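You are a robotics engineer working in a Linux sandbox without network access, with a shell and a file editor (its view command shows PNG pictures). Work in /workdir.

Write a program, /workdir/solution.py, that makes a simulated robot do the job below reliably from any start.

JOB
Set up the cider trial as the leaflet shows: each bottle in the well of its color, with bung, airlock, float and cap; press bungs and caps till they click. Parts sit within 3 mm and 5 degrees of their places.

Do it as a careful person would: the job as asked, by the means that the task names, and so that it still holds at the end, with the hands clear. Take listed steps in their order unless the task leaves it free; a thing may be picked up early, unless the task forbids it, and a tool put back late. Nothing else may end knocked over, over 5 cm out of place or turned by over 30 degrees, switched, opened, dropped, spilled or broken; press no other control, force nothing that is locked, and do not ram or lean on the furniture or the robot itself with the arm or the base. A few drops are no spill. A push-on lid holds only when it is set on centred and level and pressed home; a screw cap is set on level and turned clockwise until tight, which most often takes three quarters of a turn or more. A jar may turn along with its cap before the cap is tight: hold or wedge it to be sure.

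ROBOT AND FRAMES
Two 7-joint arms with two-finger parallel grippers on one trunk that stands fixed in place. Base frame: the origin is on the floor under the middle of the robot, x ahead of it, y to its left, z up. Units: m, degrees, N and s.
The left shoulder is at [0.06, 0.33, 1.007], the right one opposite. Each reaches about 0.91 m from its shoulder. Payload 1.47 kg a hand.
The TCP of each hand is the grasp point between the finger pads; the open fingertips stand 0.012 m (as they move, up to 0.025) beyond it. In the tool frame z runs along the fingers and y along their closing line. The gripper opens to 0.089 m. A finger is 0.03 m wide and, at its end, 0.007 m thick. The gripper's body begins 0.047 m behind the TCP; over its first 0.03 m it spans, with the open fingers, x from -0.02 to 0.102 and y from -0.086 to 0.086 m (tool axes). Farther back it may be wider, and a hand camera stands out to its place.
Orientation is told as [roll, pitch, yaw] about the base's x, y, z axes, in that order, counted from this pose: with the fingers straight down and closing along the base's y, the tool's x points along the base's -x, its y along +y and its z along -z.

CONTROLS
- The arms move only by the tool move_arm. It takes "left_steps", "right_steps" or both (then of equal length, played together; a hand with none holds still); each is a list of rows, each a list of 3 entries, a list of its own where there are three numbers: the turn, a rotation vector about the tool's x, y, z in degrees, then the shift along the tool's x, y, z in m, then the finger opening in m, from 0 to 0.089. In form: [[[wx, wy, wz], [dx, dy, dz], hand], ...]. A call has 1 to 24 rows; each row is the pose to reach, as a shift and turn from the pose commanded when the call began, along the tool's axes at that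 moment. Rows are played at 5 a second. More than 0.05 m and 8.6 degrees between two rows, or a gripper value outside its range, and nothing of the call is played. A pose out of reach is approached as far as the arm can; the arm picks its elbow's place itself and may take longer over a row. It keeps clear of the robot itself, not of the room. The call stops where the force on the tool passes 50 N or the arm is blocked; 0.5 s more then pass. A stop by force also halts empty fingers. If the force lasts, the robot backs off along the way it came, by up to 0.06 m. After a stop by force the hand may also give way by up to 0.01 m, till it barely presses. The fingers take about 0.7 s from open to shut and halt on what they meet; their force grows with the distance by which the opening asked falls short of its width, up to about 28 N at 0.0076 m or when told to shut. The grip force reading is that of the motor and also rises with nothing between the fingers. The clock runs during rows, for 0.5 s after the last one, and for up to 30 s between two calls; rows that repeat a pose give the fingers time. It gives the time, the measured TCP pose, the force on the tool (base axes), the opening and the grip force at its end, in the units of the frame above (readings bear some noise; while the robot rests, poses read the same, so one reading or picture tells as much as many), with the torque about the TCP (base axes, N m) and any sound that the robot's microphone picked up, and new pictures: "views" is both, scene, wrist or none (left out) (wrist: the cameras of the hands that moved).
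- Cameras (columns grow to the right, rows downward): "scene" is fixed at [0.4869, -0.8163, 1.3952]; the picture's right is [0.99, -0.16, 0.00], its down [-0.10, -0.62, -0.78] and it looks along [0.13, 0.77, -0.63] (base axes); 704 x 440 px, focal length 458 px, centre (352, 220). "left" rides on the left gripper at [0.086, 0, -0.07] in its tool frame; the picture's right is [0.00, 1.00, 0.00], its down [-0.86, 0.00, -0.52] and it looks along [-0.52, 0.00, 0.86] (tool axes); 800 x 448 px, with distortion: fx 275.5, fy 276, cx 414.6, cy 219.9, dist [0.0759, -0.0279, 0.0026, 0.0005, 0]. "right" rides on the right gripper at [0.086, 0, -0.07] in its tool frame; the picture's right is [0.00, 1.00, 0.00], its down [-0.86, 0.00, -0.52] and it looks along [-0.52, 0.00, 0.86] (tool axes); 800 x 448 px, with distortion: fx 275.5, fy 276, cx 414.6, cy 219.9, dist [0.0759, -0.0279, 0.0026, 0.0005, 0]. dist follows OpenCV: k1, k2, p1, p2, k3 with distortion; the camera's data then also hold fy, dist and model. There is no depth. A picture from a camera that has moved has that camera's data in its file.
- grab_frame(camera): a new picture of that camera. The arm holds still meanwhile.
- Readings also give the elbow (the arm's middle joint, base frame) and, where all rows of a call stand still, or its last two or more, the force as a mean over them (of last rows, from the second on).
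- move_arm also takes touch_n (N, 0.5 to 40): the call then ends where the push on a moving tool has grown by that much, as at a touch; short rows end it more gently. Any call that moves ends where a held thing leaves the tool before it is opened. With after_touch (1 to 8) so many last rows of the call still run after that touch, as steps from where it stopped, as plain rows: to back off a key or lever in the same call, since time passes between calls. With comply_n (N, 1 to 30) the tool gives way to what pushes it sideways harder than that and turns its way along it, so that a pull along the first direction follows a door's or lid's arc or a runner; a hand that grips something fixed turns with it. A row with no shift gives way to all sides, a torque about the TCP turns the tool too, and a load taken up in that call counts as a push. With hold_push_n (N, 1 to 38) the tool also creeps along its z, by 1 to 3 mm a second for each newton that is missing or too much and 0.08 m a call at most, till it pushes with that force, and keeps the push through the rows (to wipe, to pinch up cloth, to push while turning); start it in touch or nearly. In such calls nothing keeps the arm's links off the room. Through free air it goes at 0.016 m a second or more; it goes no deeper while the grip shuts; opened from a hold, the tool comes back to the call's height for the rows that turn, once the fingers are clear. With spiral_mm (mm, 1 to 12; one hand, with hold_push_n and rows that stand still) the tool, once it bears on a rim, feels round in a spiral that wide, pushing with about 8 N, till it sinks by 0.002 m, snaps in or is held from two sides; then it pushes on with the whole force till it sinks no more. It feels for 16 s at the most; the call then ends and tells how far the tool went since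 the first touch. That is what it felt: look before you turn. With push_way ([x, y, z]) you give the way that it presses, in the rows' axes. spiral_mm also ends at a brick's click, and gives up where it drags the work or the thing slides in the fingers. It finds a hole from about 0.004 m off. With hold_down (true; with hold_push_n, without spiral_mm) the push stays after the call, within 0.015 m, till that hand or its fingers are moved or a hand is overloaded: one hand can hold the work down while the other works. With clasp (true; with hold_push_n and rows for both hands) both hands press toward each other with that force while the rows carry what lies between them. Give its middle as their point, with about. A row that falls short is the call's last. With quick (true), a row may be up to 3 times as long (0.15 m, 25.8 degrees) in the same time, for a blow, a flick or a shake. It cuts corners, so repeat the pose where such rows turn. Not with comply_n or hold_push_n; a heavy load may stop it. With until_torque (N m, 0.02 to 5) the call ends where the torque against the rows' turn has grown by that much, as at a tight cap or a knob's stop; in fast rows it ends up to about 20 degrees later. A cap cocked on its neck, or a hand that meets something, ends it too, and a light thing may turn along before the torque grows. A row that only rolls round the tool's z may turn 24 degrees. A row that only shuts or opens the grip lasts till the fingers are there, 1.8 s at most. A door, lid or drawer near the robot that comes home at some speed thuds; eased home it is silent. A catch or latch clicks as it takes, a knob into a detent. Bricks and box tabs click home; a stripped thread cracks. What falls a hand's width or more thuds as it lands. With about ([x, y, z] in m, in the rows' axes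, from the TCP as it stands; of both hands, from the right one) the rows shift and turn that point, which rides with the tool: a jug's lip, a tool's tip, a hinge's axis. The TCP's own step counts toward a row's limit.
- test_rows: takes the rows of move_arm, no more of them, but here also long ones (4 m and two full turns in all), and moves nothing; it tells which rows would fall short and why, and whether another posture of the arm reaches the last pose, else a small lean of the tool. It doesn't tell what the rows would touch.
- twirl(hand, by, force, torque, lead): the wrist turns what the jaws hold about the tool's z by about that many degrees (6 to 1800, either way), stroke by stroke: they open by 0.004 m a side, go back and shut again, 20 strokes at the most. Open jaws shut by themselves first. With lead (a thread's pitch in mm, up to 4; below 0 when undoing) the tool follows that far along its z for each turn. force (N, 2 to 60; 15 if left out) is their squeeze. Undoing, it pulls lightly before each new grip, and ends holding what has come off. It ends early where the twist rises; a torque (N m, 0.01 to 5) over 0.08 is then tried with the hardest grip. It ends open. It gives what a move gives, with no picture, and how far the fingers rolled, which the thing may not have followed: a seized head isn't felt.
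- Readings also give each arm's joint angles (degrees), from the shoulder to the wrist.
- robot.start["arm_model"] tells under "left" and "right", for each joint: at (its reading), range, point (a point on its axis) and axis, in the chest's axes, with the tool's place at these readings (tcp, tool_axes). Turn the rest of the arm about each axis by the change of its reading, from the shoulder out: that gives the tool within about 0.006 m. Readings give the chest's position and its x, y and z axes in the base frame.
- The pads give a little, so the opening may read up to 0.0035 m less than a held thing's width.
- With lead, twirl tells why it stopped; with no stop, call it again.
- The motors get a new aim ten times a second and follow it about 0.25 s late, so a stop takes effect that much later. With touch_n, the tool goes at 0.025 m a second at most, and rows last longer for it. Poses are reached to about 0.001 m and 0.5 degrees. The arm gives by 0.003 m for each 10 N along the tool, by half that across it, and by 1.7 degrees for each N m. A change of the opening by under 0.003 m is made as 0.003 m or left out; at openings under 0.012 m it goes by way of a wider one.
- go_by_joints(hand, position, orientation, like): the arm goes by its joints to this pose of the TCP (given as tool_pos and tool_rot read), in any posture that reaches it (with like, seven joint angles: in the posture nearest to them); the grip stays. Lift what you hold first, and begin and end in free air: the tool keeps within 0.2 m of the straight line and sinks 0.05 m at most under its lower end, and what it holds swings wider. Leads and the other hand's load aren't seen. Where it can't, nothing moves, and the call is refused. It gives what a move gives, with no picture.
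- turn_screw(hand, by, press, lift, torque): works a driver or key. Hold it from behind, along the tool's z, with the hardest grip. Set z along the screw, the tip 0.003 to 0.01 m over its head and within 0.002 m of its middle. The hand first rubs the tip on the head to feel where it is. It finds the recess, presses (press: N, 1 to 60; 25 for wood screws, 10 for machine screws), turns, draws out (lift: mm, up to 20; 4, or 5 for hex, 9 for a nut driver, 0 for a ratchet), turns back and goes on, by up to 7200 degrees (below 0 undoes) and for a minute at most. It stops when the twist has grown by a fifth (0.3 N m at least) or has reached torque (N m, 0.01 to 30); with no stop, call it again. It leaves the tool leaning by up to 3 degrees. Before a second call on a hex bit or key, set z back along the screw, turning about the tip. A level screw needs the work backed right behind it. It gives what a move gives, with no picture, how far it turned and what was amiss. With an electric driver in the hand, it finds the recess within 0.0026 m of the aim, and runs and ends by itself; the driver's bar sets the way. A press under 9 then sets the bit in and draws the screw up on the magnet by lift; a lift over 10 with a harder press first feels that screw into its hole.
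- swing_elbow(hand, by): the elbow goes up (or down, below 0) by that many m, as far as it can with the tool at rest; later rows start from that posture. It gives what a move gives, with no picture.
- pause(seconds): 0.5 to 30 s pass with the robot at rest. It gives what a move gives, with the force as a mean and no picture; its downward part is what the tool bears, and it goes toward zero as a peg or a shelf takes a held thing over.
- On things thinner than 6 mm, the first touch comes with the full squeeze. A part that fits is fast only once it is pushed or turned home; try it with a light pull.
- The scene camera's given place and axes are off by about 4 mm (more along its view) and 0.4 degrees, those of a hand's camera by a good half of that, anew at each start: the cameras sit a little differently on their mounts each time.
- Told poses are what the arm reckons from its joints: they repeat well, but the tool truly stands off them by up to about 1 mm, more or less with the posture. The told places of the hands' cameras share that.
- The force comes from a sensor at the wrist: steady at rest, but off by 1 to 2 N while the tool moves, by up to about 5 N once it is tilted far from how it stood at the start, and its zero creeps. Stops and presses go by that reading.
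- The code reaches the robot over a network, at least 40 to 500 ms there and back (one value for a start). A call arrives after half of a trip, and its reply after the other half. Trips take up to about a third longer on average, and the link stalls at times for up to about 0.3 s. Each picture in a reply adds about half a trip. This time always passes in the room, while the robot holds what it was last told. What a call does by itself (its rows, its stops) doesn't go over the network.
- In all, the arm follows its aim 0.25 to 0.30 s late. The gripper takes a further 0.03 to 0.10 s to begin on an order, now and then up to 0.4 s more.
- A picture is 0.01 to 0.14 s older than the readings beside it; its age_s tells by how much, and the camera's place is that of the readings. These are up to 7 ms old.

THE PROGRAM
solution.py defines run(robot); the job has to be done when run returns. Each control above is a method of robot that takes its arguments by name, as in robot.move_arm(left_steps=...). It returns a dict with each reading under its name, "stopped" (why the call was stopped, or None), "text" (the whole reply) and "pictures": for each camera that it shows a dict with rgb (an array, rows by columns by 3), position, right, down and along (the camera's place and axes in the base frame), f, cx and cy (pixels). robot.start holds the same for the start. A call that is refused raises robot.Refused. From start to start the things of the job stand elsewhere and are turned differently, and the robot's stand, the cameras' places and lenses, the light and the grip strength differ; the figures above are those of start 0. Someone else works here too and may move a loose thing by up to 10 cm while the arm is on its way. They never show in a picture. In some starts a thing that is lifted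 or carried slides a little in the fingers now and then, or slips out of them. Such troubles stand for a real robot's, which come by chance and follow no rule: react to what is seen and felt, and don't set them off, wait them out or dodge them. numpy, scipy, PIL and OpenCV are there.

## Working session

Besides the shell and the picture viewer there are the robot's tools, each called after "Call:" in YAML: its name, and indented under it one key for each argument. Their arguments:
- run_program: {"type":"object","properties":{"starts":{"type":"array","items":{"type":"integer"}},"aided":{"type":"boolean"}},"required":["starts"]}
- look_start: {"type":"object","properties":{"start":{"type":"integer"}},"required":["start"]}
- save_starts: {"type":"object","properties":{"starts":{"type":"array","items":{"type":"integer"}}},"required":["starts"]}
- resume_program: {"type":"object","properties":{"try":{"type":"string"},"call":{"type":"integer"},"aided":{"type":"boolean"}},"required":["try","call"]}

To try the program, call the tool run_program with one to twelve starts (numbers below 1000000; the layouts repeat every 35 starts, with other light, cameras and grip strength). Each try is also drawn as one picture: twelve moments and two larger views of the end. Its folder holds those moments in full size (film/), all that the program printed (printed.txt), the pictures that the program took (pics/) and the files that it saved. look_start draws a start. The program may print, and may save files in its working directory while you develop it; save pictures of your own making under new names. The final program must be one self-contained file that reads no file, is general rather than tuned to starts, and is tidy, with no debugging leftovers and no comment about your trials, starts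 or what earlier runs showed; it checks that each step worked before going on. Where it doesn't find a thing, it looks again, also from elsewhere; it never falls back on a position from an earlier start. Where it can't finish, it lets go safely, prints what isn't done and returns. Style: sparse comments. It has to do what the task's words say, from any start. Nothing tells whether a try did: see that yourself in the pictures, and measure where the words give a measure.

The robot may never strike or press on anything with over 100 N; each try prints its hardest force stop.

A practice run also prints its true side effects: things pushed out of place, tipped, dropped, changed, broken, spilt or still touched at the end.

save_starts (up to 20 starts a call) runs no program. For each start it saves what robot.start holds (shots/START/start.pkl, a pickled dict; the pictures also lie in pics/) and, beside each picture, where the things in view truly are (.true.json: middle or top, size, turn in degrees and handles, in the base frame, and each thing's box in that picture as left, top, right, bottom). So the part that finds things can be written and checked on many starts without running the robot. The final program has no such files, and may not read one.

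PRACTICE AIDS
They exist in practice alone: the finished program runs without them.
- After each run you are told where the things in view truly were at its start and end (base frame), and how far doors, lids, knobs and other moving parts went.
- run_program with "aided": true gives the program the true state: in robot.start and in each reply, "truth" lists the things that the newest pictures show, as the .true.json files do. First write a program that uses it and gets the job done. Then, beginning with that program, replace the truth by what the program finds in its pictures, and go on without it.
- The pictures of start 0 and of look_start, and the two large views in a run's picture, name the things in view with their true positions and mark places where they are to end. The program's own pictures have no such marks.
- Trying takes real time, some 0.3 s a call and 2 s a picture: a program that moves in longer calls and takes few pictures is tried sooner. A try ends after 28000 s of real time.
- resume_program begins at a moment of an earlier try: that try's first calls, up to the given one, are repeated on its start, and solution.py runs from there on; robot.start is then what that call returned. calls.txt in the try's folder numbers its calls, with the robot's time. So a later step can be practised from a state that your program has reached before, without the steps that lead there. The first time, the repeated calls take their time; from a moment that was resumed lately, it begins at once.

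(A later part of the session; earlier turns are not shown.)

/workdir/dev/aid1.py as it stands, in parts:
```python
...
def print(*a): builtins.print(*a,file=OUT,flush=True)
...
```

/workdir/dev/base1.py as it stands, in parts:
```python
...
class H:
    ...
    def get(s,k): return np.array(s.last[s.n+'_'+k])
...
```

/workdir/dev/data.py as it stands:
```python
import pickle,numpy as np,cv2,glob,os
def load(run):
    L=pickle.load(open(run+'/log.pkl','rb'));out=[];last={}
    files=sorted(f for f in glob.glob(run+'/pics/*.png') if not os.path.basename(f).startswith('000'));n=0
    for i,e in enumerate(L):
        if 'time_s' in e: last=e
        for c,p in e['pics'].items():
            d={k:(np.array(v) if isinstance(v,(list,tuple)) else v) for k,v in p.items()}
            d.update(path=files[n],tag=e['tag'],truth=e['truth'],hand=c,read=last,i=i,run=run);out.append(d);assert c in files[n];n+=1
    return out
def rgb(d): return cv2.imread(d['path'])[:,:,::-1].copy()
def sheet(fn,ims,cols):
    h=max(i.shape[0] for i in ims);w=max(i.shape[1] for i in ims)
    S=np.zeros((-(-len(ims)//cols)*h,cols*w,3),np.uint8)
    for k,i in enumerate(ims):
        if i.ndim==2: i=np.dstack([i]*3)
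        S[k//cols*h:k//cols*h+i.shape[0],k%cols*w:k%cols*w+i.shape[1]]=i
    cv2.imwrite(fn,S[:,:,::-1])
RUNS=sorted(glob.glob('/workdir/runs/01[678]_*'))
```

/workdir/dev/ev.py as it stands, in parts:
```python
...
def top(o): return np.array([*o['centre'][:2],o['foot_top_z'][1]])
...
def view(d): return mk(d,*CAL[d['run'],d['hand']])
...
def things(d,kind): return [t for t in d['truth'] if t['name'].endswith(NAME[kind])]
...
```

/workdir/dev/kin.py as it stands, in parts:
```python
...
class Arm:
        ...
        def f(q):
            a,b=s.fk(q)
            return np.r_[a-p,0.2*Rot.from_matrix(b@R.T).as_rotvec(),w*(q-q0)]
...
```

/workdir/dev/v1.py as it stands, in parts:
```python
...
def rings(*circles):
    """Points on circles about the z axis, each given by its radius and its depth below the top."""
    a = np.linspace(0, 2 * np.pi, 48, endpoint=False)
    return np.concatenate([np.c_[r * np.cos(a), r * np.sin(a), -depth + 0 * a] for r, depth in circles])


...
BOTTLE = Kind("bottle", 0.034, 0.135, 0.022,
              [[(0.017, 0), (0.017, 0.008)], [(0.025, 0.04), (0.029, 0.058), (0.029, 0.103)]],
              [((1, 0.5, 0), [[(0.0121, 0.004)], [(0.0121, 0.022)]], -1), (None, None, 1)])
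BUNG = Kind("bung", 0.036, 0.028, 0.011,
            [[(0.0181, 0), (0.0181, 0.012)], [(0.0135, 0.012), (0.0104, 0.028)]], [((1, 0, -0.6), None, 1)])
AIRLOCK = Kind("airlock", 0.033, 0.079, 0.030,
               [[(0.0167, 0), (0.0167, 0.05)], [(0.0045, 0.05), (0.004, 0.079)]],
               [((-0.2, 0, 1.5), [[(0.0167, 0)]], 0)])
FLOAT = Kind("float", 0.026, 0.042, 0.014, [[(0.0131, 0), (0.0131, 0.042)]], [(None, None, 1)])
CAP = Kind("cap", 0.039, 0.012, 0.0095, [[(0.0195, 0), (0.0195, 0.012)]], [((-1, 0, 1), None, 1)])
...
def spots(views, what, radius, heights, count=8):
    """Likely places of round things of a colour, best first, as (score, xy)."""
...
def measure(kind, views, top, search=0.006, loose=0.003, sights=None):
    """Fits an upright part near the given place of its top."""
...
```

```bash
cd /workdir/dev; cat > t4.py <<'E'
from ev import *
import time,sys
FAR={'bottle':[(None,[rings((.025,.043),(.029,.062),(.029,.103))],0)],'airlock':[((-.5,0,1.5),[rings((.0167,0),(.0167,.05))],0),((-.2,0,1.5),[rings((.0167,0))],0)],'float':[((.5,.5,.5),FLOAT.body,0)]}
for r in RUNS:
    D=load(r);O=[d for d in D if d['tag']=='over'];V=[view(d) for d in O];t0=time.time();s=r[-2:]
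    for kind,rad,hs,z in((BOTTLE,.025,(.77,.8,.83),.883),(BUNG,.017,(.77,),.776),(AIRLOCK,.015,(.79,.805,.82),.829),(FLOAT,.012,(.765,.785),.79),(CAP,.018,(.755,),.76)):
        C=spots(V,kind.name,rad,hs,10);T=[top(o) for o in things(O[0],kind.name)]
        F=[measure(kind,V,np.r_[c[1],z],rad*.7,.003,FAR.get(kind.name)) for c in C]
        dist=np.array([[np.linalg.norm((f[0]-t)[:2]) for t in T] for f in F]);good=dist.min(1)<.01;sc=np.array([f[1] for f in F])
        s+=' |%s n%d e%.0f z%.0f %.2f/%.2f'%(kind.name[:2],good.sum(),dist.min(0).max()*1000,max([f[0][2]-z for f,g in zip(F,good) if g]+[0],key=abs)*1000,sc[good].min(initial=1),sc[~good].max(initial=0))
    print(s,'%.1fs'%(time.time()-t0))
E
python3 t4.py
```

```text
22 |bo n3 e5 z2 0.59/0.49 |bu n3 e2 z1 0.69/0.34 |ai n3 e2 z0 0.77/0.28 |fl n3 e2 z-1 0.62/0.33 |ca n3 e2 z-2 0.83/0.00 1.2s
t1 |bo n3 e2 z2 0.72/0.42 |bu n3 e1 z3 0.78/0.39 |ai n3 e2 z2 0.71/0.21 |fl n3 e2 z-0 0.50/0.29 |ca n3 e2 z-2 0.58/0.00 1.2s
t2 |bo n3 e4 z2 0.64/0.42 |bu n3 e2 z-1 0.88/0.30 |ai n3 e2 z2 0.69/0.28 |fl n3 e2 z-2 0.59/0.46 |ca n3 e2 z-2 0.76/0.00 1.2sTraceback (most recent call last):
  File "/workdir/dev/t4.py", line 8, in <module>
    F=[measure(kind,V,np.r_[c[1],z],rad*.7,.003,FAR.get(kind.name)) for c in C]
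       ~~~~~~~^^^^^^^^^^^^^^^^^^^^^^^^^^^^^^^^^^^^^^^^^^^^^^^^^^^^^
  File "/workdir/dev/v1.py", line 305, in measure
    return fit([part_sight(view, view.edges(mix), pieces, solid, pose)
                for view in views for mix, pieces, solid in sights or kind.sights],
               top, [0.003, 0.003, loose], search)
  File "/workdir/dev/v1.py", line 169, in fit
    points, normals = trace(x)
                      ~~~~~^^^
  File "/workdir/dev/v1.py", line 243, in trace
    points, normals = outline(pieces, lambda p: locate(x, p), solid)
                      ~~~~~~~^^^^^^^^^^^^^^^^^^^^^^^^^^^^^^^^^^^^^^^
  File "/workdir/dev/v1.py", line 140, in outline
    normals[np.searchsorted(along, at, "right") - 1]))
    ~~~~~~~^^^^^^^^^^^^^^^^^^^^^^^^^^^^^^^^^^^^^^^^^
IndexError: index 1 is out of bounds for axis 0 with size 1
```

```bash
cd /workdir/dev; sed -i 's|normals\[np.searchsorted(along, at, "right") - 1\]))|normals[np.searchsorted(along[1:-1], at, "right")]))|' v1.py; python3 t4.py
```

```text
22 |bo n3 e5 z2 0.59/0.49 |bu n3 e2 z1 0.69/0.34 |ai n3 e2 z0 0.77/0.28 |fl n3 e2 z-1 0.62/0.33 |ca n3 e2 z-2 0.83/0.00 1.2s
t1 |bo n3 e2 z2 0.72/0.42 |bu n3 e1 z3 0.78/0.39 |ai n3 e2 z2 0.71/0.21 |fl n3 e2 z-0 0.50/0.29 |ca n3 e2 z-2 0.58/0.00 1.2s
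t2 |bo n3 e4 z2 0.64/0.42 |bu n3 e2 z-1 0.88/0.30 |ai n3 e2 z2 0.69/0.28 |fl n3 e2 z-2 0.59/0.46 |ca n3 e2 z-2 0.76/0.00 1.1sTraceback (most recent call last):
  File "/workdir/dev/t4.py", line 8, in <module>
    F=[measure(kind,V,np.r_[c[1],z],rad*.7,.003,FAR.get(kind.name)) for c in C]
       ~~~~~~~^^^^^^^^^^^^^^^^^^^^^^^^^^^^^^^^^^^^^^^^^^^^^^^^^^^^^
  File "/workdir/dev/v1.py", line 305, in measure
    return fit([part_sight(view, view.edges(mix), pieces, solid, pose)
                for view in views for mix, pieces, solid in sights or kind.sights],
               top, [0.003, 0.003, loose], search)
  File "/workdir/dev/v1.py", line 169, in fit
    points, normals = trace(x)
                      ~~~~~^^^
  File "/workdir/dev/v1.py", line 245, in trace
    seen = view.inside(uv - 2 * normals) & view.inside(uv + 2 * normals)
           ~~~~~~~~~~~^^^^^^^^^^^^^^^^^^
  File "/workdir/dev/v1.py", line 85, in inside
    return sample(self.cache["open"], uv) > 0.9
           ~~~~~~^^^^^^^^^^^^^^^^^^^^^^^^
  File "/workdir/dev/v1.py", line 43, in sample
    out = cv2.remap(image, grid, None, cv2.INTER_LINEAR, borderMode=cv2.BORDER_REPLICATE)
cv2.error: OpenCV(4.12.0) /io/opencv/modules/imgproc/src/imgwarp.cpp:1703: error: (-215:Assertion failed) !_map1.empty() in function 'remap'
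```

```bash
cd /workdir; ls; ls dev
```

```text
dev
pics
runs
shots
solution.py
start0
tab.py
aid1.py
base0.py
base1.py
cal.pkl
cal.py
cal2.py
cal3.py
cam.py
col.py
data.py
ev.py
kin.py
m1.py
m2.py
mont.py
proto.py
rz.py
t1.py
t2.py
t3.py
t4.py
v1.py
```

```bash
cd /workdir; cat dev/v1.py
```

```text
import itertools

import cv2
import numpy as np
from scipy.spatial.transform import Rotation

UP = np.array([0.0, 0.0, 1.0])
FLIP = np.diag([-1.0, 1.0, -1.0])


def unit(v):
    return v / np.linalg.norm(v, axis=-1, keepdims=True)


def turn(vector):
    return Rotation.from_rotvec(vector).as_matrix()


def heading(azimuth):
    return np.array([np.cos(np.radians(azimuth)), np.sin(np.radians(azimuth)), 0.0])


def aim(azimuth, tilt):
    """Tool axes with the fingers leaning toward the azimuth and the camera on that side."""
    out, t = heading(azimuth), np.radians(tilt)
    z = out * np.sin(t) - UP * np.cos(t)
    x = out * np.cos(t) + UP * np.sin(t)
    return np.column_stack([x, np.cross(z, x), z])


def fingertip(gap):
    return 0.055 * np.cos(np.arcsin((gap / 2 - 0.009) / 0.055)) - 0.030


def box(xs, ys, zs):
    return np.array(list(itertools.product(xs, ys, zs)))


def sample(image, uv):
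    flat = np.float32(uv).reshape(-1, 2)
    rows = -(-len(flat) // 1024)
    grid = np.resize(flat, (rows, 1024, 2))
    out = cv2.remap(image, grid, None, cv2.INTER_LINEAR, borderMode=cv2.BORDER_REPLICATE)
    return out.reshape(rows * 1024, -1)[:len(flat)].reshape(uv.shape[:-1] + image.shape[2:])


class View:
    """A hand camera's picture, with the camera's pose corrected for its mount."""

    def __init__(self, picture, tcp, tool, gap, mount, gains):
        self.lens = picture
        self.tcp, self.tool, self.gap = tcp, tool, gap
        self.told = np.array([picture["right"], picture["down"], picture["along"]], float)
        self.place(mount)
        self.rgb = cv2.GaussianBlur(np.float32(picture["rgb"]), (0, 0), 0.7) * np.float32(gains)
        self.size = np.array(self.rgb.shape[1::-1])
        self.cache = {}

    def place(self, mount):
        self.eye = np.array(self.lens["position"]) + mount[:3] @ self.told
        self.axes = turn(mount[3:]) @ self.told

    def project(self, points):
        q = (points - self.eye) @ self.axes.T
        depth = np.maximum(q[..., 2], 0.01)
        x, y = np.clip(q[..., 0] / depth, -1.7, 1.7), np.clip(q[..., 1] / depth, -1.2, 1.2)
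        k1, k2, p1, p2, k3 = self.lens["dist"]
        r = x * x + y * y
        g = 1 + r * (k1 + r * (k2 + r * k3))
        u = x * g + 2 * p1 * x * y + p2 * (r + 2 * x * x)
        v = y * g + 2 * p2 * x * y + p1 * (r + 2 * y * y)
        return np.stack([self.lens["f"] * u + self.lens["cx"], self.lens["fy"] * v + self.lens["cy"]], -1)

    def inside(self, uv):
        """True where the picture shows the room rather than the hand."""
        if "open" not in self.cache:
            mask = np.zeros(self.size[::-1], np.uint8)
            mask[3:-40, 3:-3] = 1
            tip, inner = fingertip(self.gap), self.gap / 2 - 0.0005
            for side, (outer, near, far) in itertools.product((-1, 1), FINGER_PARTS):
                corners = box([-0.017, 0.017], [side * inner, side * (inner + outer)], [tip - near, tip - far])
                hull = cv2.convexHull(np.int32(self.project(self.tcp + corners @ self.tool.T).round()))
                cv2.fillConvexPoly(mask, hull, 0)
            self.cache["open"] = np.float32(mask)
        return sample(self.cache["open"], uv) > 0.9

    def shows(self, what):
        """How much each pixel looks like the named thing, from 0 to 1."""
        if what not in self.cache:
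            red, green, blue = np.moveaxis(np.log(self.rgb + 6), 2, 0)
            self.cache[what] = np.float32(LOOKS[what](red - green, blue - green, self.rgb.max(2)))
        return self.cache[what]

    def edges(self, mix):
        """The picture as one mix of its colours, or all three where mix is None."""
        if mix not in self.cache:
            root = np.sqrt(self.rgb + 10) / 6
            self.cache[mix] = root if mix is None else root @ np.float32(mix)
        return self.cache[mix]


def ramp(value, low, high):
    return np.clip((value - low) / (high - low), 0, 1)


LOOKS = {
    "finger": lambda r, b, v: ramp(v, 170, 30),
    "bung": lambda r, b, v: ramp(r, 0.3, 0.55) * ramp(r, 1.6, 1.25) * ramp(b, -0.5, -0.9) * ramp(v, 50, 100),
    "cap": lambda r, b, v: ramp(b - r, 0.4, 1.1) * ramp(b, 0.1, 0.35),
    "float": lambda r, b, v: ramp(np.hypot(r, b), 0.35, 0.15) * ramp(v, 100, 180),
    "airlock": lambda r, b, v: ramp(b - r, -0.45, -0.05) * ramp(b - r, 0.8, 0.5) * ramp(v, 80, 125),
    "bottle": lambda r, b, v: ramp(np.maximum(-b, np.abs(r)), 0.7, 1.1) * ramp(b, 0.2, 0.0),
    "bright": lambda r, b, v: np.sqrt(v) / 4,
    "dark": lambda r, b, v: -np.sqrt(v) / 4,
    "pale": lambda r, b, v: b * 0.7 + np.sqrt(v) / 8,
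    "block": lambda r, b, v: ramp(np.hypot(r + 0.05, b), 0.35, 0.18) * ramp(v, 70, 105),
}
FINGER_PARTS = ((0.009, -0.001, 0.018), (0.012, 0.012, 0.04), (0.04, 0.04, 0.07))


def rings(*circles):
    """Points on circles about the z axis, each given by its radius and its depth below the top."""
    a = np.linspace(0, 2 * np.pi, 48, endpoint=False)
    return np.concatenate([np.c_[r * np.cos(a), r * np.sin(a), -depth + 0 * a] for r, depth in circles])


def outline(pieces, locate, solid):
    """Model points along the outlines of convex pieces, with their outward normals in the picture."""
    found, hulls = [], []
    for points in pieces:
        uv = locate(points)
        order = cv2.convexHull(np.float32(uv), returnPoints=False).ravel()
        order = np.r_[order, order[0]]
        steps = np.diff(uv[order], axis=0)
        along = np.r_[0, np.cumsum(np.linalg.norm(steps, axis=1))]
        at = np.linspace(0, along[-1], int(np.clip(along[-1] / 2.5, 24, 160)), endpoint=False)
        normals = unit(steps[:, ::-1] * [1, -1] + 1e-12)
        hulls.append((uv[order[:-1]], normals))
        found.append((np.stack([np.interp(at, along, c) for c in points[order].T], 1),
                      normals[np.searchsorted(along[1:-1], at, "right")]))
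    for i, j in itertools.permutations(range(len(pieces) * abs(solid)), 2):
        corners, normals = hulls[j]
        clear = ((locate(found[i][0])[:, None] - corners) * normals).sum(2).max(1) * solid > 0
        found[i] = (found[i][0][clear], found[i][1][clear])
    return np.concatenate([f[0] for f in found]), np.concatenate([f[1] for f in found])


def edge_profiles(image, uv, normals, reach):
    """Edge strength across an outline: a fall outward in a plain image, any change in a colour one."""
    offsets = np.arange(-reach - 1, reach + 1.1, 0.5)
    across = uv[:, None] + offsets[:, None] * normals[:, None]
    side = (normals[:, ::-1] * [1, -1])[:, None]
    values = sum(sample(image, across + k * side) for k in (-1, 0, 1)) / 3
    fall = values[:, :-4] - values[:, 4:]
    return np.linalg.norm(fall, axis=2) if fall.ndim == 3 else np.maximum(fall, 0)


def fit(sights, x, spread, search=0.0):
    """Moves a model onto the edges in several pictures.

    A sight is (image, trace, locate): trace(x) gives outline points and normals, locate(x, points) their
    pixels. The first two parameters are also searched that far. Returns x and the share of outline on an edge.
    """
    start, x, spread = np.array(x, float), np.array(x, float), np.array(spread, float)
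    swell = np.zeros(len(sights))
    for width in ([None] if search else []) + [2.5, 1.5, 1.0, 1.0]:
        slopes, parts = [], []
        for k, (image, trace, locate) in enumerate(sights):
            points, normals = trace(x)
            if len(points):
                uv = locate(x, points)
                moved = [locate(x + step, points) - uv for step in np.diag(spread) * 0.01]
                slopes.append(np.c_[np.einsum("knd,nd->nk", moved, normals) * 100,
                                    np.tile(np.eye(len(sights))[k] * BLUR, (len(uv), 1))])
                parts.append((image, uv + normals * swell[k] * BLUR, normals))
        if sum(map(len, slopes)) < 20:
            return x, 0.0
        slopes = np.concatenate(slopes)
        reach = 2 * width if width else np.ceil(search * np.abs(slopes[:, :2] / spread[:2]).sum(1).max()) + 1
        strength = np.concatenate([edge_profiles(*part, reach) for part in parts])
        rows, offsets = np.arange(len(strength)), np.arange(-reach, reach + 0.1, 0.5)
        if width is None:
            grid = np.linspace(-search, search, int(np.clip(1.5 * reach, 9, 45)))
            shifts = np.array(list(itertools.product(grid, grid)))
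            columns = np.rint(2 * (reach + (shifts / spread[:2]) @ slopes[:, :2].T)).astype(int)
            votes = cv2.blur(np.minimum(strength, 0.3), (5, 1))[rows, columns].mean(1)
            x[:2] += shifts[votes.argmax()]
            start = x.copy()
            continue
        peak = (strength * np.exp(-0.5 * (offsets / (1.5 * width)) ** 2))[:, 1:-1].argmax(1) + 1
        before, best, after = (strength[rows, peak + k] for k in (-1, 0, 1))
        bend = np.maximum(2 * best - before - after, 1e-6)
        miss = offsets[peak] + np.clip((after - before) / bend / 4, -0.5, 0.5)
        pull = np.r_[(start - x) / spread, -swell]
        step = np.zeros(len(pull))
        for _ in range(4):
            weighted = slopes.T * ramp(best, 0.03, 0.2) / (1 + ((miss - slopes @ step) / (0.7 * width)) ** 2) ** 2
            step = np.linalg.solve(weighted @ slopes + np.eye(len(pull)), weighted @ miss + pull)
        x += step[:len(x)] * spread
        swell += step[len(x):]
    fit.swell = swell * BLUR
    return x, float(np.mean(ramp(best, 0.03, 0.1) * (np.abs(miss - slopes @ step) < 1.0)))


BLUR = 0.3
def finger_sight(view):
    tip, inner = fingertip(view.gap), view.gap / 2
    edges = (([-0.010, inner, tip - 0.0022], [0.010, inner, tip - 0.0022], [0, -1, 1]),
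             ([-0.014, inner, tip - 0.007], [-0.014, inner, tip - 0.028], [-1, -1, 0]),
             ([0.015, inner + 0.003, tip - 0.0017], [0.015, inner + 0.006, tip - 0.0017], [0, 0, 1]),
             ([0.015, inner + 0.0079, tip - 0.003], [0.015, inner + 0.0079, tip - 0.010], [0, 1, 0]))

    def locate(mount, points):
        view.place(mount)
        return view.project(view.tcp + points @ view.tool.T)

    def trace(mount):
        points, normals = [], []
        for side, (a, b, outward) in itertools.product((-1, 1), edges):
            line = np.linspace(a, b, 10) * [1, side, 1]
            ends = locate(mount, np.array([line[0], line[-1], line[0] + np.array(outward) * [0.001, 0.001 * side, 0.001]]))
            normal = unit((ends[1] - ends[0])[::-1] * [1, -1])
            points.append(line)
            normals.append([normal * np.sign(normal @ (ends[2] - ends[0]))] * len(line))
        return np.concatenate(points), np.concatenate(normals)

    return view.shows("finger"), trace, locate


def calibrate(views):
    """The camera's offset from its told place, from where it sees the open fingers."""
    sights = [finger_sight(view) for view in views]
    spread = [0.003, 0.003, 0.005, 0.0015, 0.0015, 0.003]
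    return max((fit(sights, [0, 0, depth, 0, 0, 0], spread, 0.007) for depth in (-0.008, 0, 0.008)), key=lambda f: f[1])


def part_sight(view, image, pieces, solid, pose):
    def locate(x, points):
        origin, axes = pose(x)
        return view.project(origin + points @ axes.T)

    def trace(x):
        points, normals = outline(pieces, lambda p: locate(x, p), solid)
        uv = locate(x, points)
        seen = view.inside(uv - 2 * normals) & view.inside(uv + 2 * normals)
        return points[seen], normals[seen]

    return image, trace, locate


class Kind:
    def __init__(self, name, width, height, grip, body, sights):
        self.name, self.width, self.height, self.grip = name, width, height, grip
        self.body = [rings(*piece) for piece in body]
        self.sights = [(mix, [rings(*piece) for piece in pieces or body], solid) for mix, pieces, solid in sights]


BOTTLE = Kind("bottle", 0.034, 0.135, 0.022,
              [[(0.017, 0), (0.017, 0.008)], [(0.025, 0.04), (0.029, 0.058), (0.029, 0.103)]],
              [((1, 0.5, 0), [[(0.0121, 0.004)], [(0.0121, 0.022)]], -1), (None, None, 1)])
BUNG = Kind("bung", 0.036, 0.028, 0.011,
            [[(0.0181, 0), (0.0181, 0.012)], [(0.0135, 0.012), (0.0104, 0.028)]], [((1, 0, -0.6), None, 1)])
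AIRLOCK = Kind("airlock", 0.033, 0.079, 0.030,
               [[(0.0167, 0), (0.0167, 0.05)], [(0.0045, 0.05), (0.004, 0.079)]],
               [((-0.2, 0, 1.5), [[(0.0167, 0)]], 0)])
FLOAT = Kind("float", 0.026, 0.042, 0.014, [[(0.0131, 0), (0.0131, 0.042)]], [(None, None, 1)])
CAP = Kind("cap", 0.039, 0.012, 0.0095, [[(0.0195, 0), (0.0195, 0.012)]], [((-1, 0, 1), None, 1)])
STEP = 0.003
GRID = np.stack(np.meshgrid(np.arange(0.45, 0.96, STEP), np.arange(-0.66, 0.66, STEP), [0.0], indexing="ij"), -1)[:, :, 0]


def layer(view, what, z):
    uv = view.project(GRID + z * UP)
    return sample(view.shows(what), uv), np.float32(view.inside(uv))


def disc(radius):
    r = np.arange(-np.ceil(radius / STEP), np.ceil(radius / STEP) + 1) * STEP
    return np.float32(ramp(np.hypot(r[:, None], r), radius + STEP / 2, radius - STEP / 2))


def spots(views, what, radius, heights, count=8):
    """Likely places of round things of a colour, best first, as (score, xy)."""
    total, weight = 0, 0
    for view, z in itertools.product(views, heights):
        colour, seen = layer(view, what, z)
        (core, near), (wide, far) = ([cv2.filter2D(a, -1, disc(r)) for a in (colour * seen, seen)]
                                     for r in (radius, radius + 0.012))
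        share = (near / disc(radius).sum()) ** 2
        total = total + share * (core / (near + 1e-3) - 0.8 * (wide - core) / np.maximum(far - near, 1))
        weight = weight + share
    score, found = total / (weight + 0.3), []
    while len(found) < count and score.max() > 0.15:
        best = GRID[np.unravel_index(score.argmax(), score.shape)]
        found.append((float(score.max()), best[:2]))
        score[np.linalg.norm(GRID - best, axis=2) < 2 * radius] = 0
    return found


def measure(kind, views, top, search=0.006, loose=0.003, sights=None):
    """Fits an upright part near the given place of its top."""
    def pose(x):
        return x, np.eye(3)

    return fit([part_sight(view, view.edges(mix), pieces, solid, pose)
                for view in views for mix, pieces, solid in sights or kind.sights],
               top, [0.003, 0.003, loose], search)


BLOCK_SIZE = np.array([0.27, 0.09, 0.035])
WELLS = np.outer([-1, 0, 1], [0.085, 0, 0])
WELL_RADIUS = 0.0295


def block_pose(x):
    return x[:3], turn(x[3] * UP)


def fit_block(views, x, search, spread):
    slab = box([-0.135, 0.135], [-0.045, 0.045], [0.0])
    rims = [well + rings((WELL_RADIUS, 0)) for well in WELLS]
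    return fit([part_sight(view, view.edges(mix), pieces, 0, block_pose)
                for view in views for mix, pieces in (((-0.6, -0.6, -0.6), rims), (None, [slab]))], x, spread, search)


def find_block(views, z):
    layers = [layer(view, "block", z) for view in views]
    grey = sum(colour * seen for colour, seen in layers) / (sum(seen for _, seen in layers) + 0.01)
    r = np.arange(-54, 55) * STEP
    around = np.stack(np.meshgrid(r, r, [0.0], indexing="ij"), -1)[:, :, 0]
    guesses = []
    for angle in np.radians(np.arange(0, 180, 3)):
        local = around @ turn(angle * UP)
        beyond = (np.abs(local) - BLOCK_SIZE / 2)[..., :2].max(2)
        solid = (beyond < 0) & (np.linalg.norm(local[:, :, None] - WELLS, axis=3).min(2) > WELL_RADIUS)
        bare = ~solid & (beyond < 0.018)
        score = cv2.filter2D(grey, -1, np.float32(solid / solid.sum() - bare / bare.sum()))
        guesses.append((score.max(), [*GRID[np.unravel_index(score.argmax(), score.shape)][:2], z, angle]))
    guess = max(guesses, key=lambda g: g[0])[1]
    x, _ = fit_block(views, guess, 0.008, [0.004, 0.004, 0.006, 0.03])
    return fit_block(views, x, 0, [0.004, 0.004, 0.006, 0.03])


def tint(colours):
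    """The hue that the more vivid of these colours share, as a vector whose length tells how vivid they are."""
    share = colours / (colours.max(1, keepdims=True) + 10)
    hues = share @ np.array([[1, 0], [-0.5, 0.866], [-0.5, -0.866]])
    vivid = np.linalg.norm(hues, axis=1)
    return np.median(hues[vivid >= np.median(vivid)], axis=0) if len(hues) else np.zeros(2)


def colours_at(view, points):
    uv = view.project(points)
    return sample(view.rgb, uv)[view.inside(uv)]


def well_tints(views, block):
    """The colour of the strip beside each well; the strips lie along one edge of the block."""
    origin, axes = block_pose(block)
    sides = []
    for side in (-0.039, 0.039):
        strip = box(np.linspace(-0.016, 0.016, 9), [side - 0.002, side + 0.002], [0.0])
        sides.append([tint(np.concatenate([colours_at(view, origin + (well + strip) @ axes.T) for view in views]))
                      for well in WELLS])
    return max(sides, key=lambda tints: np.linalg.norm(tints, axis=1).sum())


def label_tint(views, top, others):
    """The colour of a bottle's label, from the pictures that show it from the side."""
    colours = [np.zeros((0, 3))]
    for view in views:
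        toward = (view.eye - top)[:2]
        azimuth = np.degrees(np.arctan2(toward[1], toward[0]))
        band = np.array([top + 0.029 * heading(azimuth + a) - depth * UP
                         for a in range(-40, 41, 10) for depth in (0.075, 0.083, 0.091, 0.097)])
        rays = view.eye - band
        clear = np.full(len(band), np.linalg.norm(toward) > 0.4 * rays[0, 2])
        for other, z in itertools.product(others, np.arange(0, 0.1, 0.01)):
            passing = band + rays * (other[2] - z - band[:, 2:]) / rays[:, 2:]
            clear &= np.linalg.norm((passing - other)[:, :2], axis=1) > 0.032
        if clear.any():
            colours.append(colours_at(view, band[clear]))
    return tint(np.concatenate(colours))
```

```bash
cd /workdir; cat dev/base1.py dev/proto.py dev/aid1.py
```

```text
import numpy as np, cv2, pickle
from scipy.spatial.transform import Rotation as Rot
from scipy.optimize import least_squares
np.set_printoptions(suppress=True,linewidth=200)
R0=np.diag([-1.,1,-1]);UP=np.array([0,0,1.])
def rot_of(rpy): return Rot.from_euler('xyz',rpy,degrees=True).as_matrix()@R0
def rpy_of(R): return Rot.from_matrix(R@R0).as_euler('xyz',degrees=True)
def aim(az,tilt):
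    a,t=np.radians([az,tilt])
    h=np.array([np.cos(a),np.sin(a),0]);u=np.array([0,0,1.])
    z=h*np.sin(t)-u*np.cos(t); x=h*np.cos(t)+u*np.sin(t)
    return np.column_stack([x,np.cross(z,x),z])
class H:
    def __init__(s,robot,name):
        s.r=robot;s.n=name;s.last=robot.start;s.gap=0.089;s.sy=0.33 if name=='left' else -0.33
        s.cmd=s.pose()
        if s.get('grasp_force')>8: s.gap=0.
    def get(s,k): return np.array(s.last[s.n+'_'+k])
    def pose(s): return s.get('tool_pos'),rot_of(s.get('tool_rot'))
    def az(s,p): return np.degrees(np.arctan2(p[1]-s.sy,p[0]-0.06))
    def log(s,tag):
        p1,R1=s.pose();p,R=s.cmd
        extra=[l for l in s.last['text'].split('\n') if not l.startswith(('left_','right_','chest','time_s','left joints','right joints'))]
        print(s.n[0],tag,p1,'e',np.round((p1-p)*1000,1),np.round(Rot.from_matrix(R1@R.T).as_rotvec(degrees=True),1),'F',s.get('contact_force'),'T',s.get('torque'),'g',s.get('finger_gap'),s.get('grasp_force'),'t',s.last['time_s'],*extra)
    def joints(s,p,R,like):
        s.last=s.r.go_by_joints(hand=s.n,position=list(map(float,p)),orientation=list(map(float,rpy_of(R))),like=like)
        s.cmd=(np.array(p,float),R);s.log('J')
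    def go(s,p=None,R=None,gap=None,step=0.03,views='none',hold=1,tag='go',**kw):
        if gap is not None: s.gap=gap
        p0,Ra=s.cmd
        if R is None: R=Ra
        if p is None: p=p0
        d=Ra.T@(np.array(p)-p0);w=Rot.from_matrix(Ra.T@R).as_rotvec(degrees=True)
        n=int(max(1,np.ceil(np.linalg.norm(d)/step),np.ceil(np.linalg.norm(w)/7)))
        n=min(n,24-hold)
        rows=[[(w*k/n).tolist(),(d*k/n).tolist(),s.gap] for k in list(range(1,n+1))+[n]*hold]
        s.last=s.r.move_arm(**{s.n+'_steps':rows},views=views,**kw)
        s.cmd=(np.array(p,float),R)
        s.log(tag)
        if s.last['stopped'] or 'hold_push_n' in kw: s.cmd=s.pose()
        return s.last
    def by(s,d,**k): return s.go(s.cmd[0]+np.array(d),**k)
    def pause(s,t=0.5):
        s.last=s.r.pause(seconds=t);s.log('pause')
    def settle(s,p,R=None,tol=0.0004):
        if R is None: R=s.cmd[1]
        for i in range(4):
            p1,R1=s.pose()
            if np.linalg.norm(p1-p)<tol: break
            s.go(s.cmd[0]+p-p1,R@R1.T@s.cmd[1],tag='settle')
    def snap(s):
        return s.r.grab_frame(camera=s.n)
def tip(g): return 0.012+0.055*np.cos(np.arcsin((g/2-0.009)/0.055))-0.042
def tcp_for(top,R,w,depth,s=0.002):
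    h=np.cross(R[:,1],[0,0,-1.]);h*=np.sign(h@R[:,2])
    corner=np.array(top)-depth*UP-s*h
    return corner-R@np.array([-0.015,0,tip(w)])
def truth(robot,h=None):
    r=robot.grab_frame(camera='scene' if h is None else h.n)
    return r['truth']
def near(T,name,p): return min([t for t in T if name in t['name']],key=lambda t:np.linalg.norm(np.array(t['centre'])[:len(p)]-p))
def show(T,name,p):
    t=near(T,name,p);print('   >>',t['name'],t['centre'],'tilt',t['tilt'],t['foot_top_z']);return t
def wells(T):
    b=near(T,'block',[0,0]);y=np.radians(b['yaw']);u=np.array([np.cos(y),np.sin(y)])
    return [np.array(b['centre'][:2])+k*0.085*u for k in(-1,0,1)]
def pick(h,top,w,depth,tilt,op=0.02,lift=1.0):
    R=aim(h.az(top),tilt);p=tcp_for(top,R,w,depth)
    h.go([*p[:2],max(h.cmd[0][2],p[2]+0.05)],R,gap=min(w+op,0.089));h.go(p+[0,0,0.03]);h.snap();h.go(p,step=0.008)
    h.go(gap=0.,hold=2,tag='shut');h.snap()
    h.go([*p[:2],lift],tag='lift')
def push(h,name,where,fmax,step=0.003,n=20,f0=np.zeros(3)):
    for i in range(n):
        F=h.get('contact_force')-f0
        d=np.array([F[0]*0.0002,F[1]*0.0003,-step])
        h.by(d,step=0.0015,tag='push');show(h.last['truth'],name,where)
        if h.get('contact_force')[2]-f0[2]>fmax or 'click' in h.last['text']: break
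LOG=[]
import builtins
OUT=open('out.txt','w')
def print(*a): builtins.print(*a,file=OUT,flush=True)
class Spy:
    def __init__(s,r): s.r=r;s.start=r.start;s.tag='';s.truth=r.start['truth'];s.heard=''
    def __getattr__(s,k):
        f=getattr(s.r,k)
        def g(**kw):
            r=f(**kw);s.truth=r['truth']
            for l in r['text'].split('\n'):
                if l.startswith('heard'): s.heard+=l;print('      ',s.tag,l)
            e={a:b for a,b in r.items() if a not in('pictures','text')};e['call']=k;e['tag']=s.tag
            e['pics']={c:{a:b for a,b in p.items() if a!='rgb'} for c,p in r['pictures'].items()}
            for c,p in r['pictures'].items():
                fn='p%03d_%s.jpg'%(len(LOG),c);e['pics'][c]['file']=fn;cv2.imwrite(fn,p['rgb'][:,:,::-1],[1,97])
            LOG.append(e);return r
        return g
K={'bottle':(0.034,0.135,0.022,0.884),'bung':(0.036,0.028,0.011,0.896),'airlock':(0.033,0.079,0.03,0.951),'float':(0.0255,0.042,0.014,0.941),'cap':(0.039,0.012,0.0095,0.955)}
NAME={'bottle':'bottle','bung':'rubber bung','airlock':'airlock','float':'airlock float','cap':'dust cap'}
def things(T,kind): return [t for t in T if t['name'].endswith(NAME[kind])]
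def nearest(T,kind,p): return min(things(T,kind),key=lambda t:np.linalg.norm(np.array(t['centre'])[:len(p)]-p))
def topof(t): return np.array([*t['centre'][:2],t['foot_top_z'][1]])
def margin(h,p,tilt):
    t=np.radians(tilt);zw=p[2]+0.247*np.cos(t)-0.076*np.sin(t)-1.007
    return np.sqrt(0.6488**2-zw**2)+0.247*np.sin(t)+0.076*np.cos(t)-np.hypot(p[0]-0.06,p[1]-h.sy)
def tilt_for(h,pts):
    for t in (30,35,40,45):
        if min(margin(h,p,t) for p in pts)>0.022: return t
def look_tcp(top,R,height):
    return np.array(top)+height*UP-R@np.array([0.086,0,-0.07])
def run(robot):
    robot=Spy(robot)
    try: job(robot)
    finally: pickle.dump(LOG,open('log.pkl','wb'))
def job(robot):
    L,Rr=H(robot,'left'),H(robot,'right');hands=[L,Rr]
    for h in hands: h.log=lambda t:0
    def tag(t): robot.tag=t
    def park(h):
        p=np.array([0.5,h.sy*1.45,1.06]);h.go([*h.cmd[0][:2],max(h.cmd[0][2],1.03)]);h.go(p,aim(h.az(p),30),step=0.04)
    def use(h):
        o=hands[1-hands.index(h)]
        if abs(o.cmd[0][1])<0.42 or o.cmd[0][0]>0.52: park(o)
    tag('start')
    for h in hands:
        h.joints([0.58,h.sy,1.05],aim(0,30),[0,0,0,130,0,0,0])
    for h in hands:
        use(h)
        for p,t in (([0.58,h.sy,1.05],45),([0.62,h.sy*0.15,1.0],45)):
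            h.go(p,aim(h.az(p),t));tag('over');h.snap()
        W=wells(robot.truth);c=np.array([*W[1],0.775]);R=aim(h.az(c),45)
        h.go(look_tcp(c-0.05*R[:,2]*[1,1,0],R,0.18),R);tag('block');h.snap()
        h.go([*h.cmd[0][:2],1.0])
    def pick(h,kind,top,tilt,safe):
        w,ht,depth,_=K[kind];R=aim(h.az(top),tilt);op=w+0.022
        h.go([*h.cmd[0][:2],max(safe,h.cmd[0][2])])
        for i in range(4):
            p=look_tcp(top,R,0.17);tag(kind+' approach')
            if i==0: h.go([*p[:2],safe],R,gap=0.089,step=0.04)
            h.go(p,R);tag(kind+' nadir');h.snap()
            t=nearest(robot.truth,kind,top);d=np.linalg.norm(topof(t)-top);top=topof(t)
            if d>0.004: print('   MOVED',kind,round(d,3),t['centre'],t['tilt']);h.go([*h.cmd[0][:2],safe]);R=aim(h.az(top),tilt);continue
            p=tcp_for(top,R,w,depth);tag(kind+' pre')
            h.go(p+[0,0,depth+0.008],gap=op);h.snap()
            t=nearest(robot.truth,kind,top);d=np.linalg.norm(topof(t)-top);top=topof(t)
            if d>0.004: print('   MOVED late',kind,round(d,3),t['centre'],t['tilt']);continue
            tag(kind+' down');h.go(p,step=0.005);h.go(gap=0.,hold=2);tag(kind+' shut');h.snap()
            break
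        def inhand():
            P,Rm=h.pose();t=nearest(robot.truth,kind,P-[0,0,ht/2]);return (1000*(np.array(t['centre'])-P)@aim(h.az(P),0)*[1,1,-1]),t['tilt']
        ref=inhand()
        def check(tg):
            a=inhand()
            if np.abs(a[0]-ref[0]).max()>1.9 or a[1]>1: print('   SLIP',kind,tg,(a[0]-ref[0]).round(1),'tilt',a[1],'gap',h.get('finger_gap'),'t',h.last['time_s'],h.last['stopped'])
            return np.abs(a[0]-ref[0]).max()<20 and h.get('finger_gap')>0.015
        check('shut');tag(kind+' lift');h.by([0,0,0.03],step=0.01)
        if check('lift1'):
            h.go([*p[:2],safe])
            if check('lift2'): return check
        h.cmd=h.pose();tag(kind+' lost');h.snap();h.go([*p[:2],safe],gap=0.089);h.snap()
    def carry(h,kind,top,target,tilt,safe,seat):
        w,ht,depth,_=K[kind]
        for i in range(3):
            check=pick(h,kind,top,tilt,safe)
            if not check:
                t=nearest(robot.truth,kind,top);print('   LOST',t['centre'],t['tilt'],'from',top);top=topof(t)
                if t['tilt']>20: return
                continue
            R=aim(h.az(target),tilt);p=tcp_for([*target[:2],target[2]+ht],R,w,depth);tag(kind+' carry')
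            back=aim(h.az(target),0)[:,0]*-0.055
            h.go([*(p+back)[:2],safe],R);ok=check('carry')
            if ok:
                h.go(p+back+[0,0,0.02]);tag(kind+' target');h.snap();ok=check('target')
            if not ok:
                h.cmd=h.pose();tag(kind+' lost');h.snap();h.go([*h.cmd[0][:2],safe],gap=0.089);h.snap()
                t=nearest(robot.truth,kind,h.cmd[0][:2]);print('   LOST in carry',t['centre'],t['tilt']);top=topof(t)
                if t['tilt']>20: return
                continue
            break
        else: return
        if seat:
            W2=min(wells(robot.truth),key=lambda w:np.linalg.norm(w-target[:2]))
            if np.linalg.norm(W2-target[:2])>0.004: print('   BLOCK MOVED',W2,target)
            p[:2]+=W2-target[:2];target=np.array([*W2,target[2]])
        tag(kind+' above');h.go(p+[0,0,0.02]);h.go(p+[0,0,0.005]);check('above')
        t=nearest(robot.truth,kind,p-[0,0,ht/2]);d=target[:2]-t['centre'][:2]
        if np.linalg.norm(d)>0.0012: h.by([*d,0]);p[:2]+=d
        dz=target[2]-t['foot_top_z'][0]+0.005
        if abs(dz)>0.002: p[2]+=dz
        h.snap();f0=h.get('contact_force');tag(kind+' insert');robot.heard=''
        sink={'bottle':0.031,'bung':0.024,'airlock':0.027,'float':0.024,'cap':0.012}[kind] if seat else (0.005 if kind=='bottle' else 0.001)
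        a=aim(h.az(target),0)[:,0]
        h.go(p-[0,0,sink]-a*(0.002 if kind=='bung' and seat else 0),step=0.002)
        print('  ',kind,h.n,'tilt',tilt,'sank %.1f'%(1000*(p[2]-h.pose()[0][2])),'F',(h.get('contact_force')-f0).round(1),h.last['stopped'] or '')
        if kind!='bottle': h.go([*h.cmd[0][:2],h.pose()[0][2]-0.001])
        tag(kind+' open');h.go(gap=w+0.022,hold=2);h.go(p+[0,0,0.01+depth*0.5])
        top=topof(nearest(robot.truth,kind,[*target[:2],target[2]]))
        h.go(look_tcp(top,R,0.16),gap=0.089 if kind in('bottle','airlock','float') else h.gap);tag(kind+' placed');h.snap()
        t=nearest(robot.truth,kind,top);print('     at',t['centre'],t['tilt'],t['foot_top_z'])
        h.go([*h.cmd[0][:2],max(safe,h.cmd[0][2])])
        return topof(t)
    def press(kind,top,safe):
        h=max(hands,key=lambda h:margin(h,top,30));use(h);tilt=tilt_for(h,[top+[0,0,0.08]]);R=aim(h.az(top),tilt)
        tag(kind+' press');h.go([*h.cmd[0][:2],max(safe,h.cmd[0][2])])
        p=look_tcp(top,R,0.16);h.go([*p[:2],safe],R,gap=0.06,step=0.04);h.go(p);tag(kind+' presslook');h.snap();tag(kind+' press')
        top=topof(nearest(robot.truth,kind,top));p=tcp_for(top,R,0.0,0.0,0.0)
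        h.go(p+[0,0,0.02],gap=0.,hold=2);h.go(p+[0,0,0.003]);f0=h.get('contact_force');a=aim(h.az(top),0)[:,0];out=[];extra=0
        for i in range(14):
            F=h.get('contact_force')-f0
            h.by(np.array([F[0]*0.0002,F[1]*0.0003,-0.004])-(0.0006*a if i else 0),step=0.002)
            out.append('%.0f/%.1f/%.1f'%((h.get('contact_force')-f0)[2],(h.get('contact_force')-f0)@a,1000*(h.pose()[0][2]-p[2])))
            if h.last['stopped'] or (robot.heard and (kind=='cap' or (extra:=extra+1)>1)): break
        print('   PRESS',kind,h.n,'r %.2f'%np.hypot(p[0]-.06,p[1]-h.sy),' '.join(out),h.last['stopped'] or '')
        h.go(p+[0,0,0.01],step=0.01);h.go(look_tcp(top,R,0.16),gap=0.06,hold=3);tag(kind+' pressed');h.snap()
        t=nearest(robot.truth,kind,top);print('     at',t['centre'],t['tilt'],t['foot_top_z'])
        h.go([*h.cmd[0][:2],max(safe,h.cmd[0][2])])
    T0=robot.start['truth'];W=wells(T0);dead=set()
    for kind,entry,safe in (('bottle',0.775,1.04),('bung',0.884,0.96),('airlock',0.896,1.05),('float',0.951,1.03),('cap',0.951,1.01)):
        src=sorted(things(T0,kind),key=lambda t:t['centre'][0])
        for t,k in zip(src,(2,0,1) if kind in('bottle','bung') else (0,1,2)):
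            if k in dead: continue
            print(kind,k)
            top=topof(t);target=np.array([*W[k],entry]);far=np.array([*W[k],safe])
            opts=[(tilt_for(h,[top,[*top[:2],safe],far]),i) for i,h in enumerate(hands)];opts=[o for o in opts if o[0]]
            if not opts:
                use(L);spot=np.array([0.6,0.02,0.74]);top=carry(L,kind,top,spot,30,safe,False)
                if top is None: dead.add(k);continue
                opts=[(tilt_for(Rr,[top,far]),1)]
            tilt,i=min(opts);use(hands[i])
            top=carry(hands[i],kind,top,target,tilt,safe,True)
            if top is None: dead.add(k);continue
            if kind in('bung','cap') and not robot.heard: press(kind,top,safe)
    for h in hands: park(h)
```

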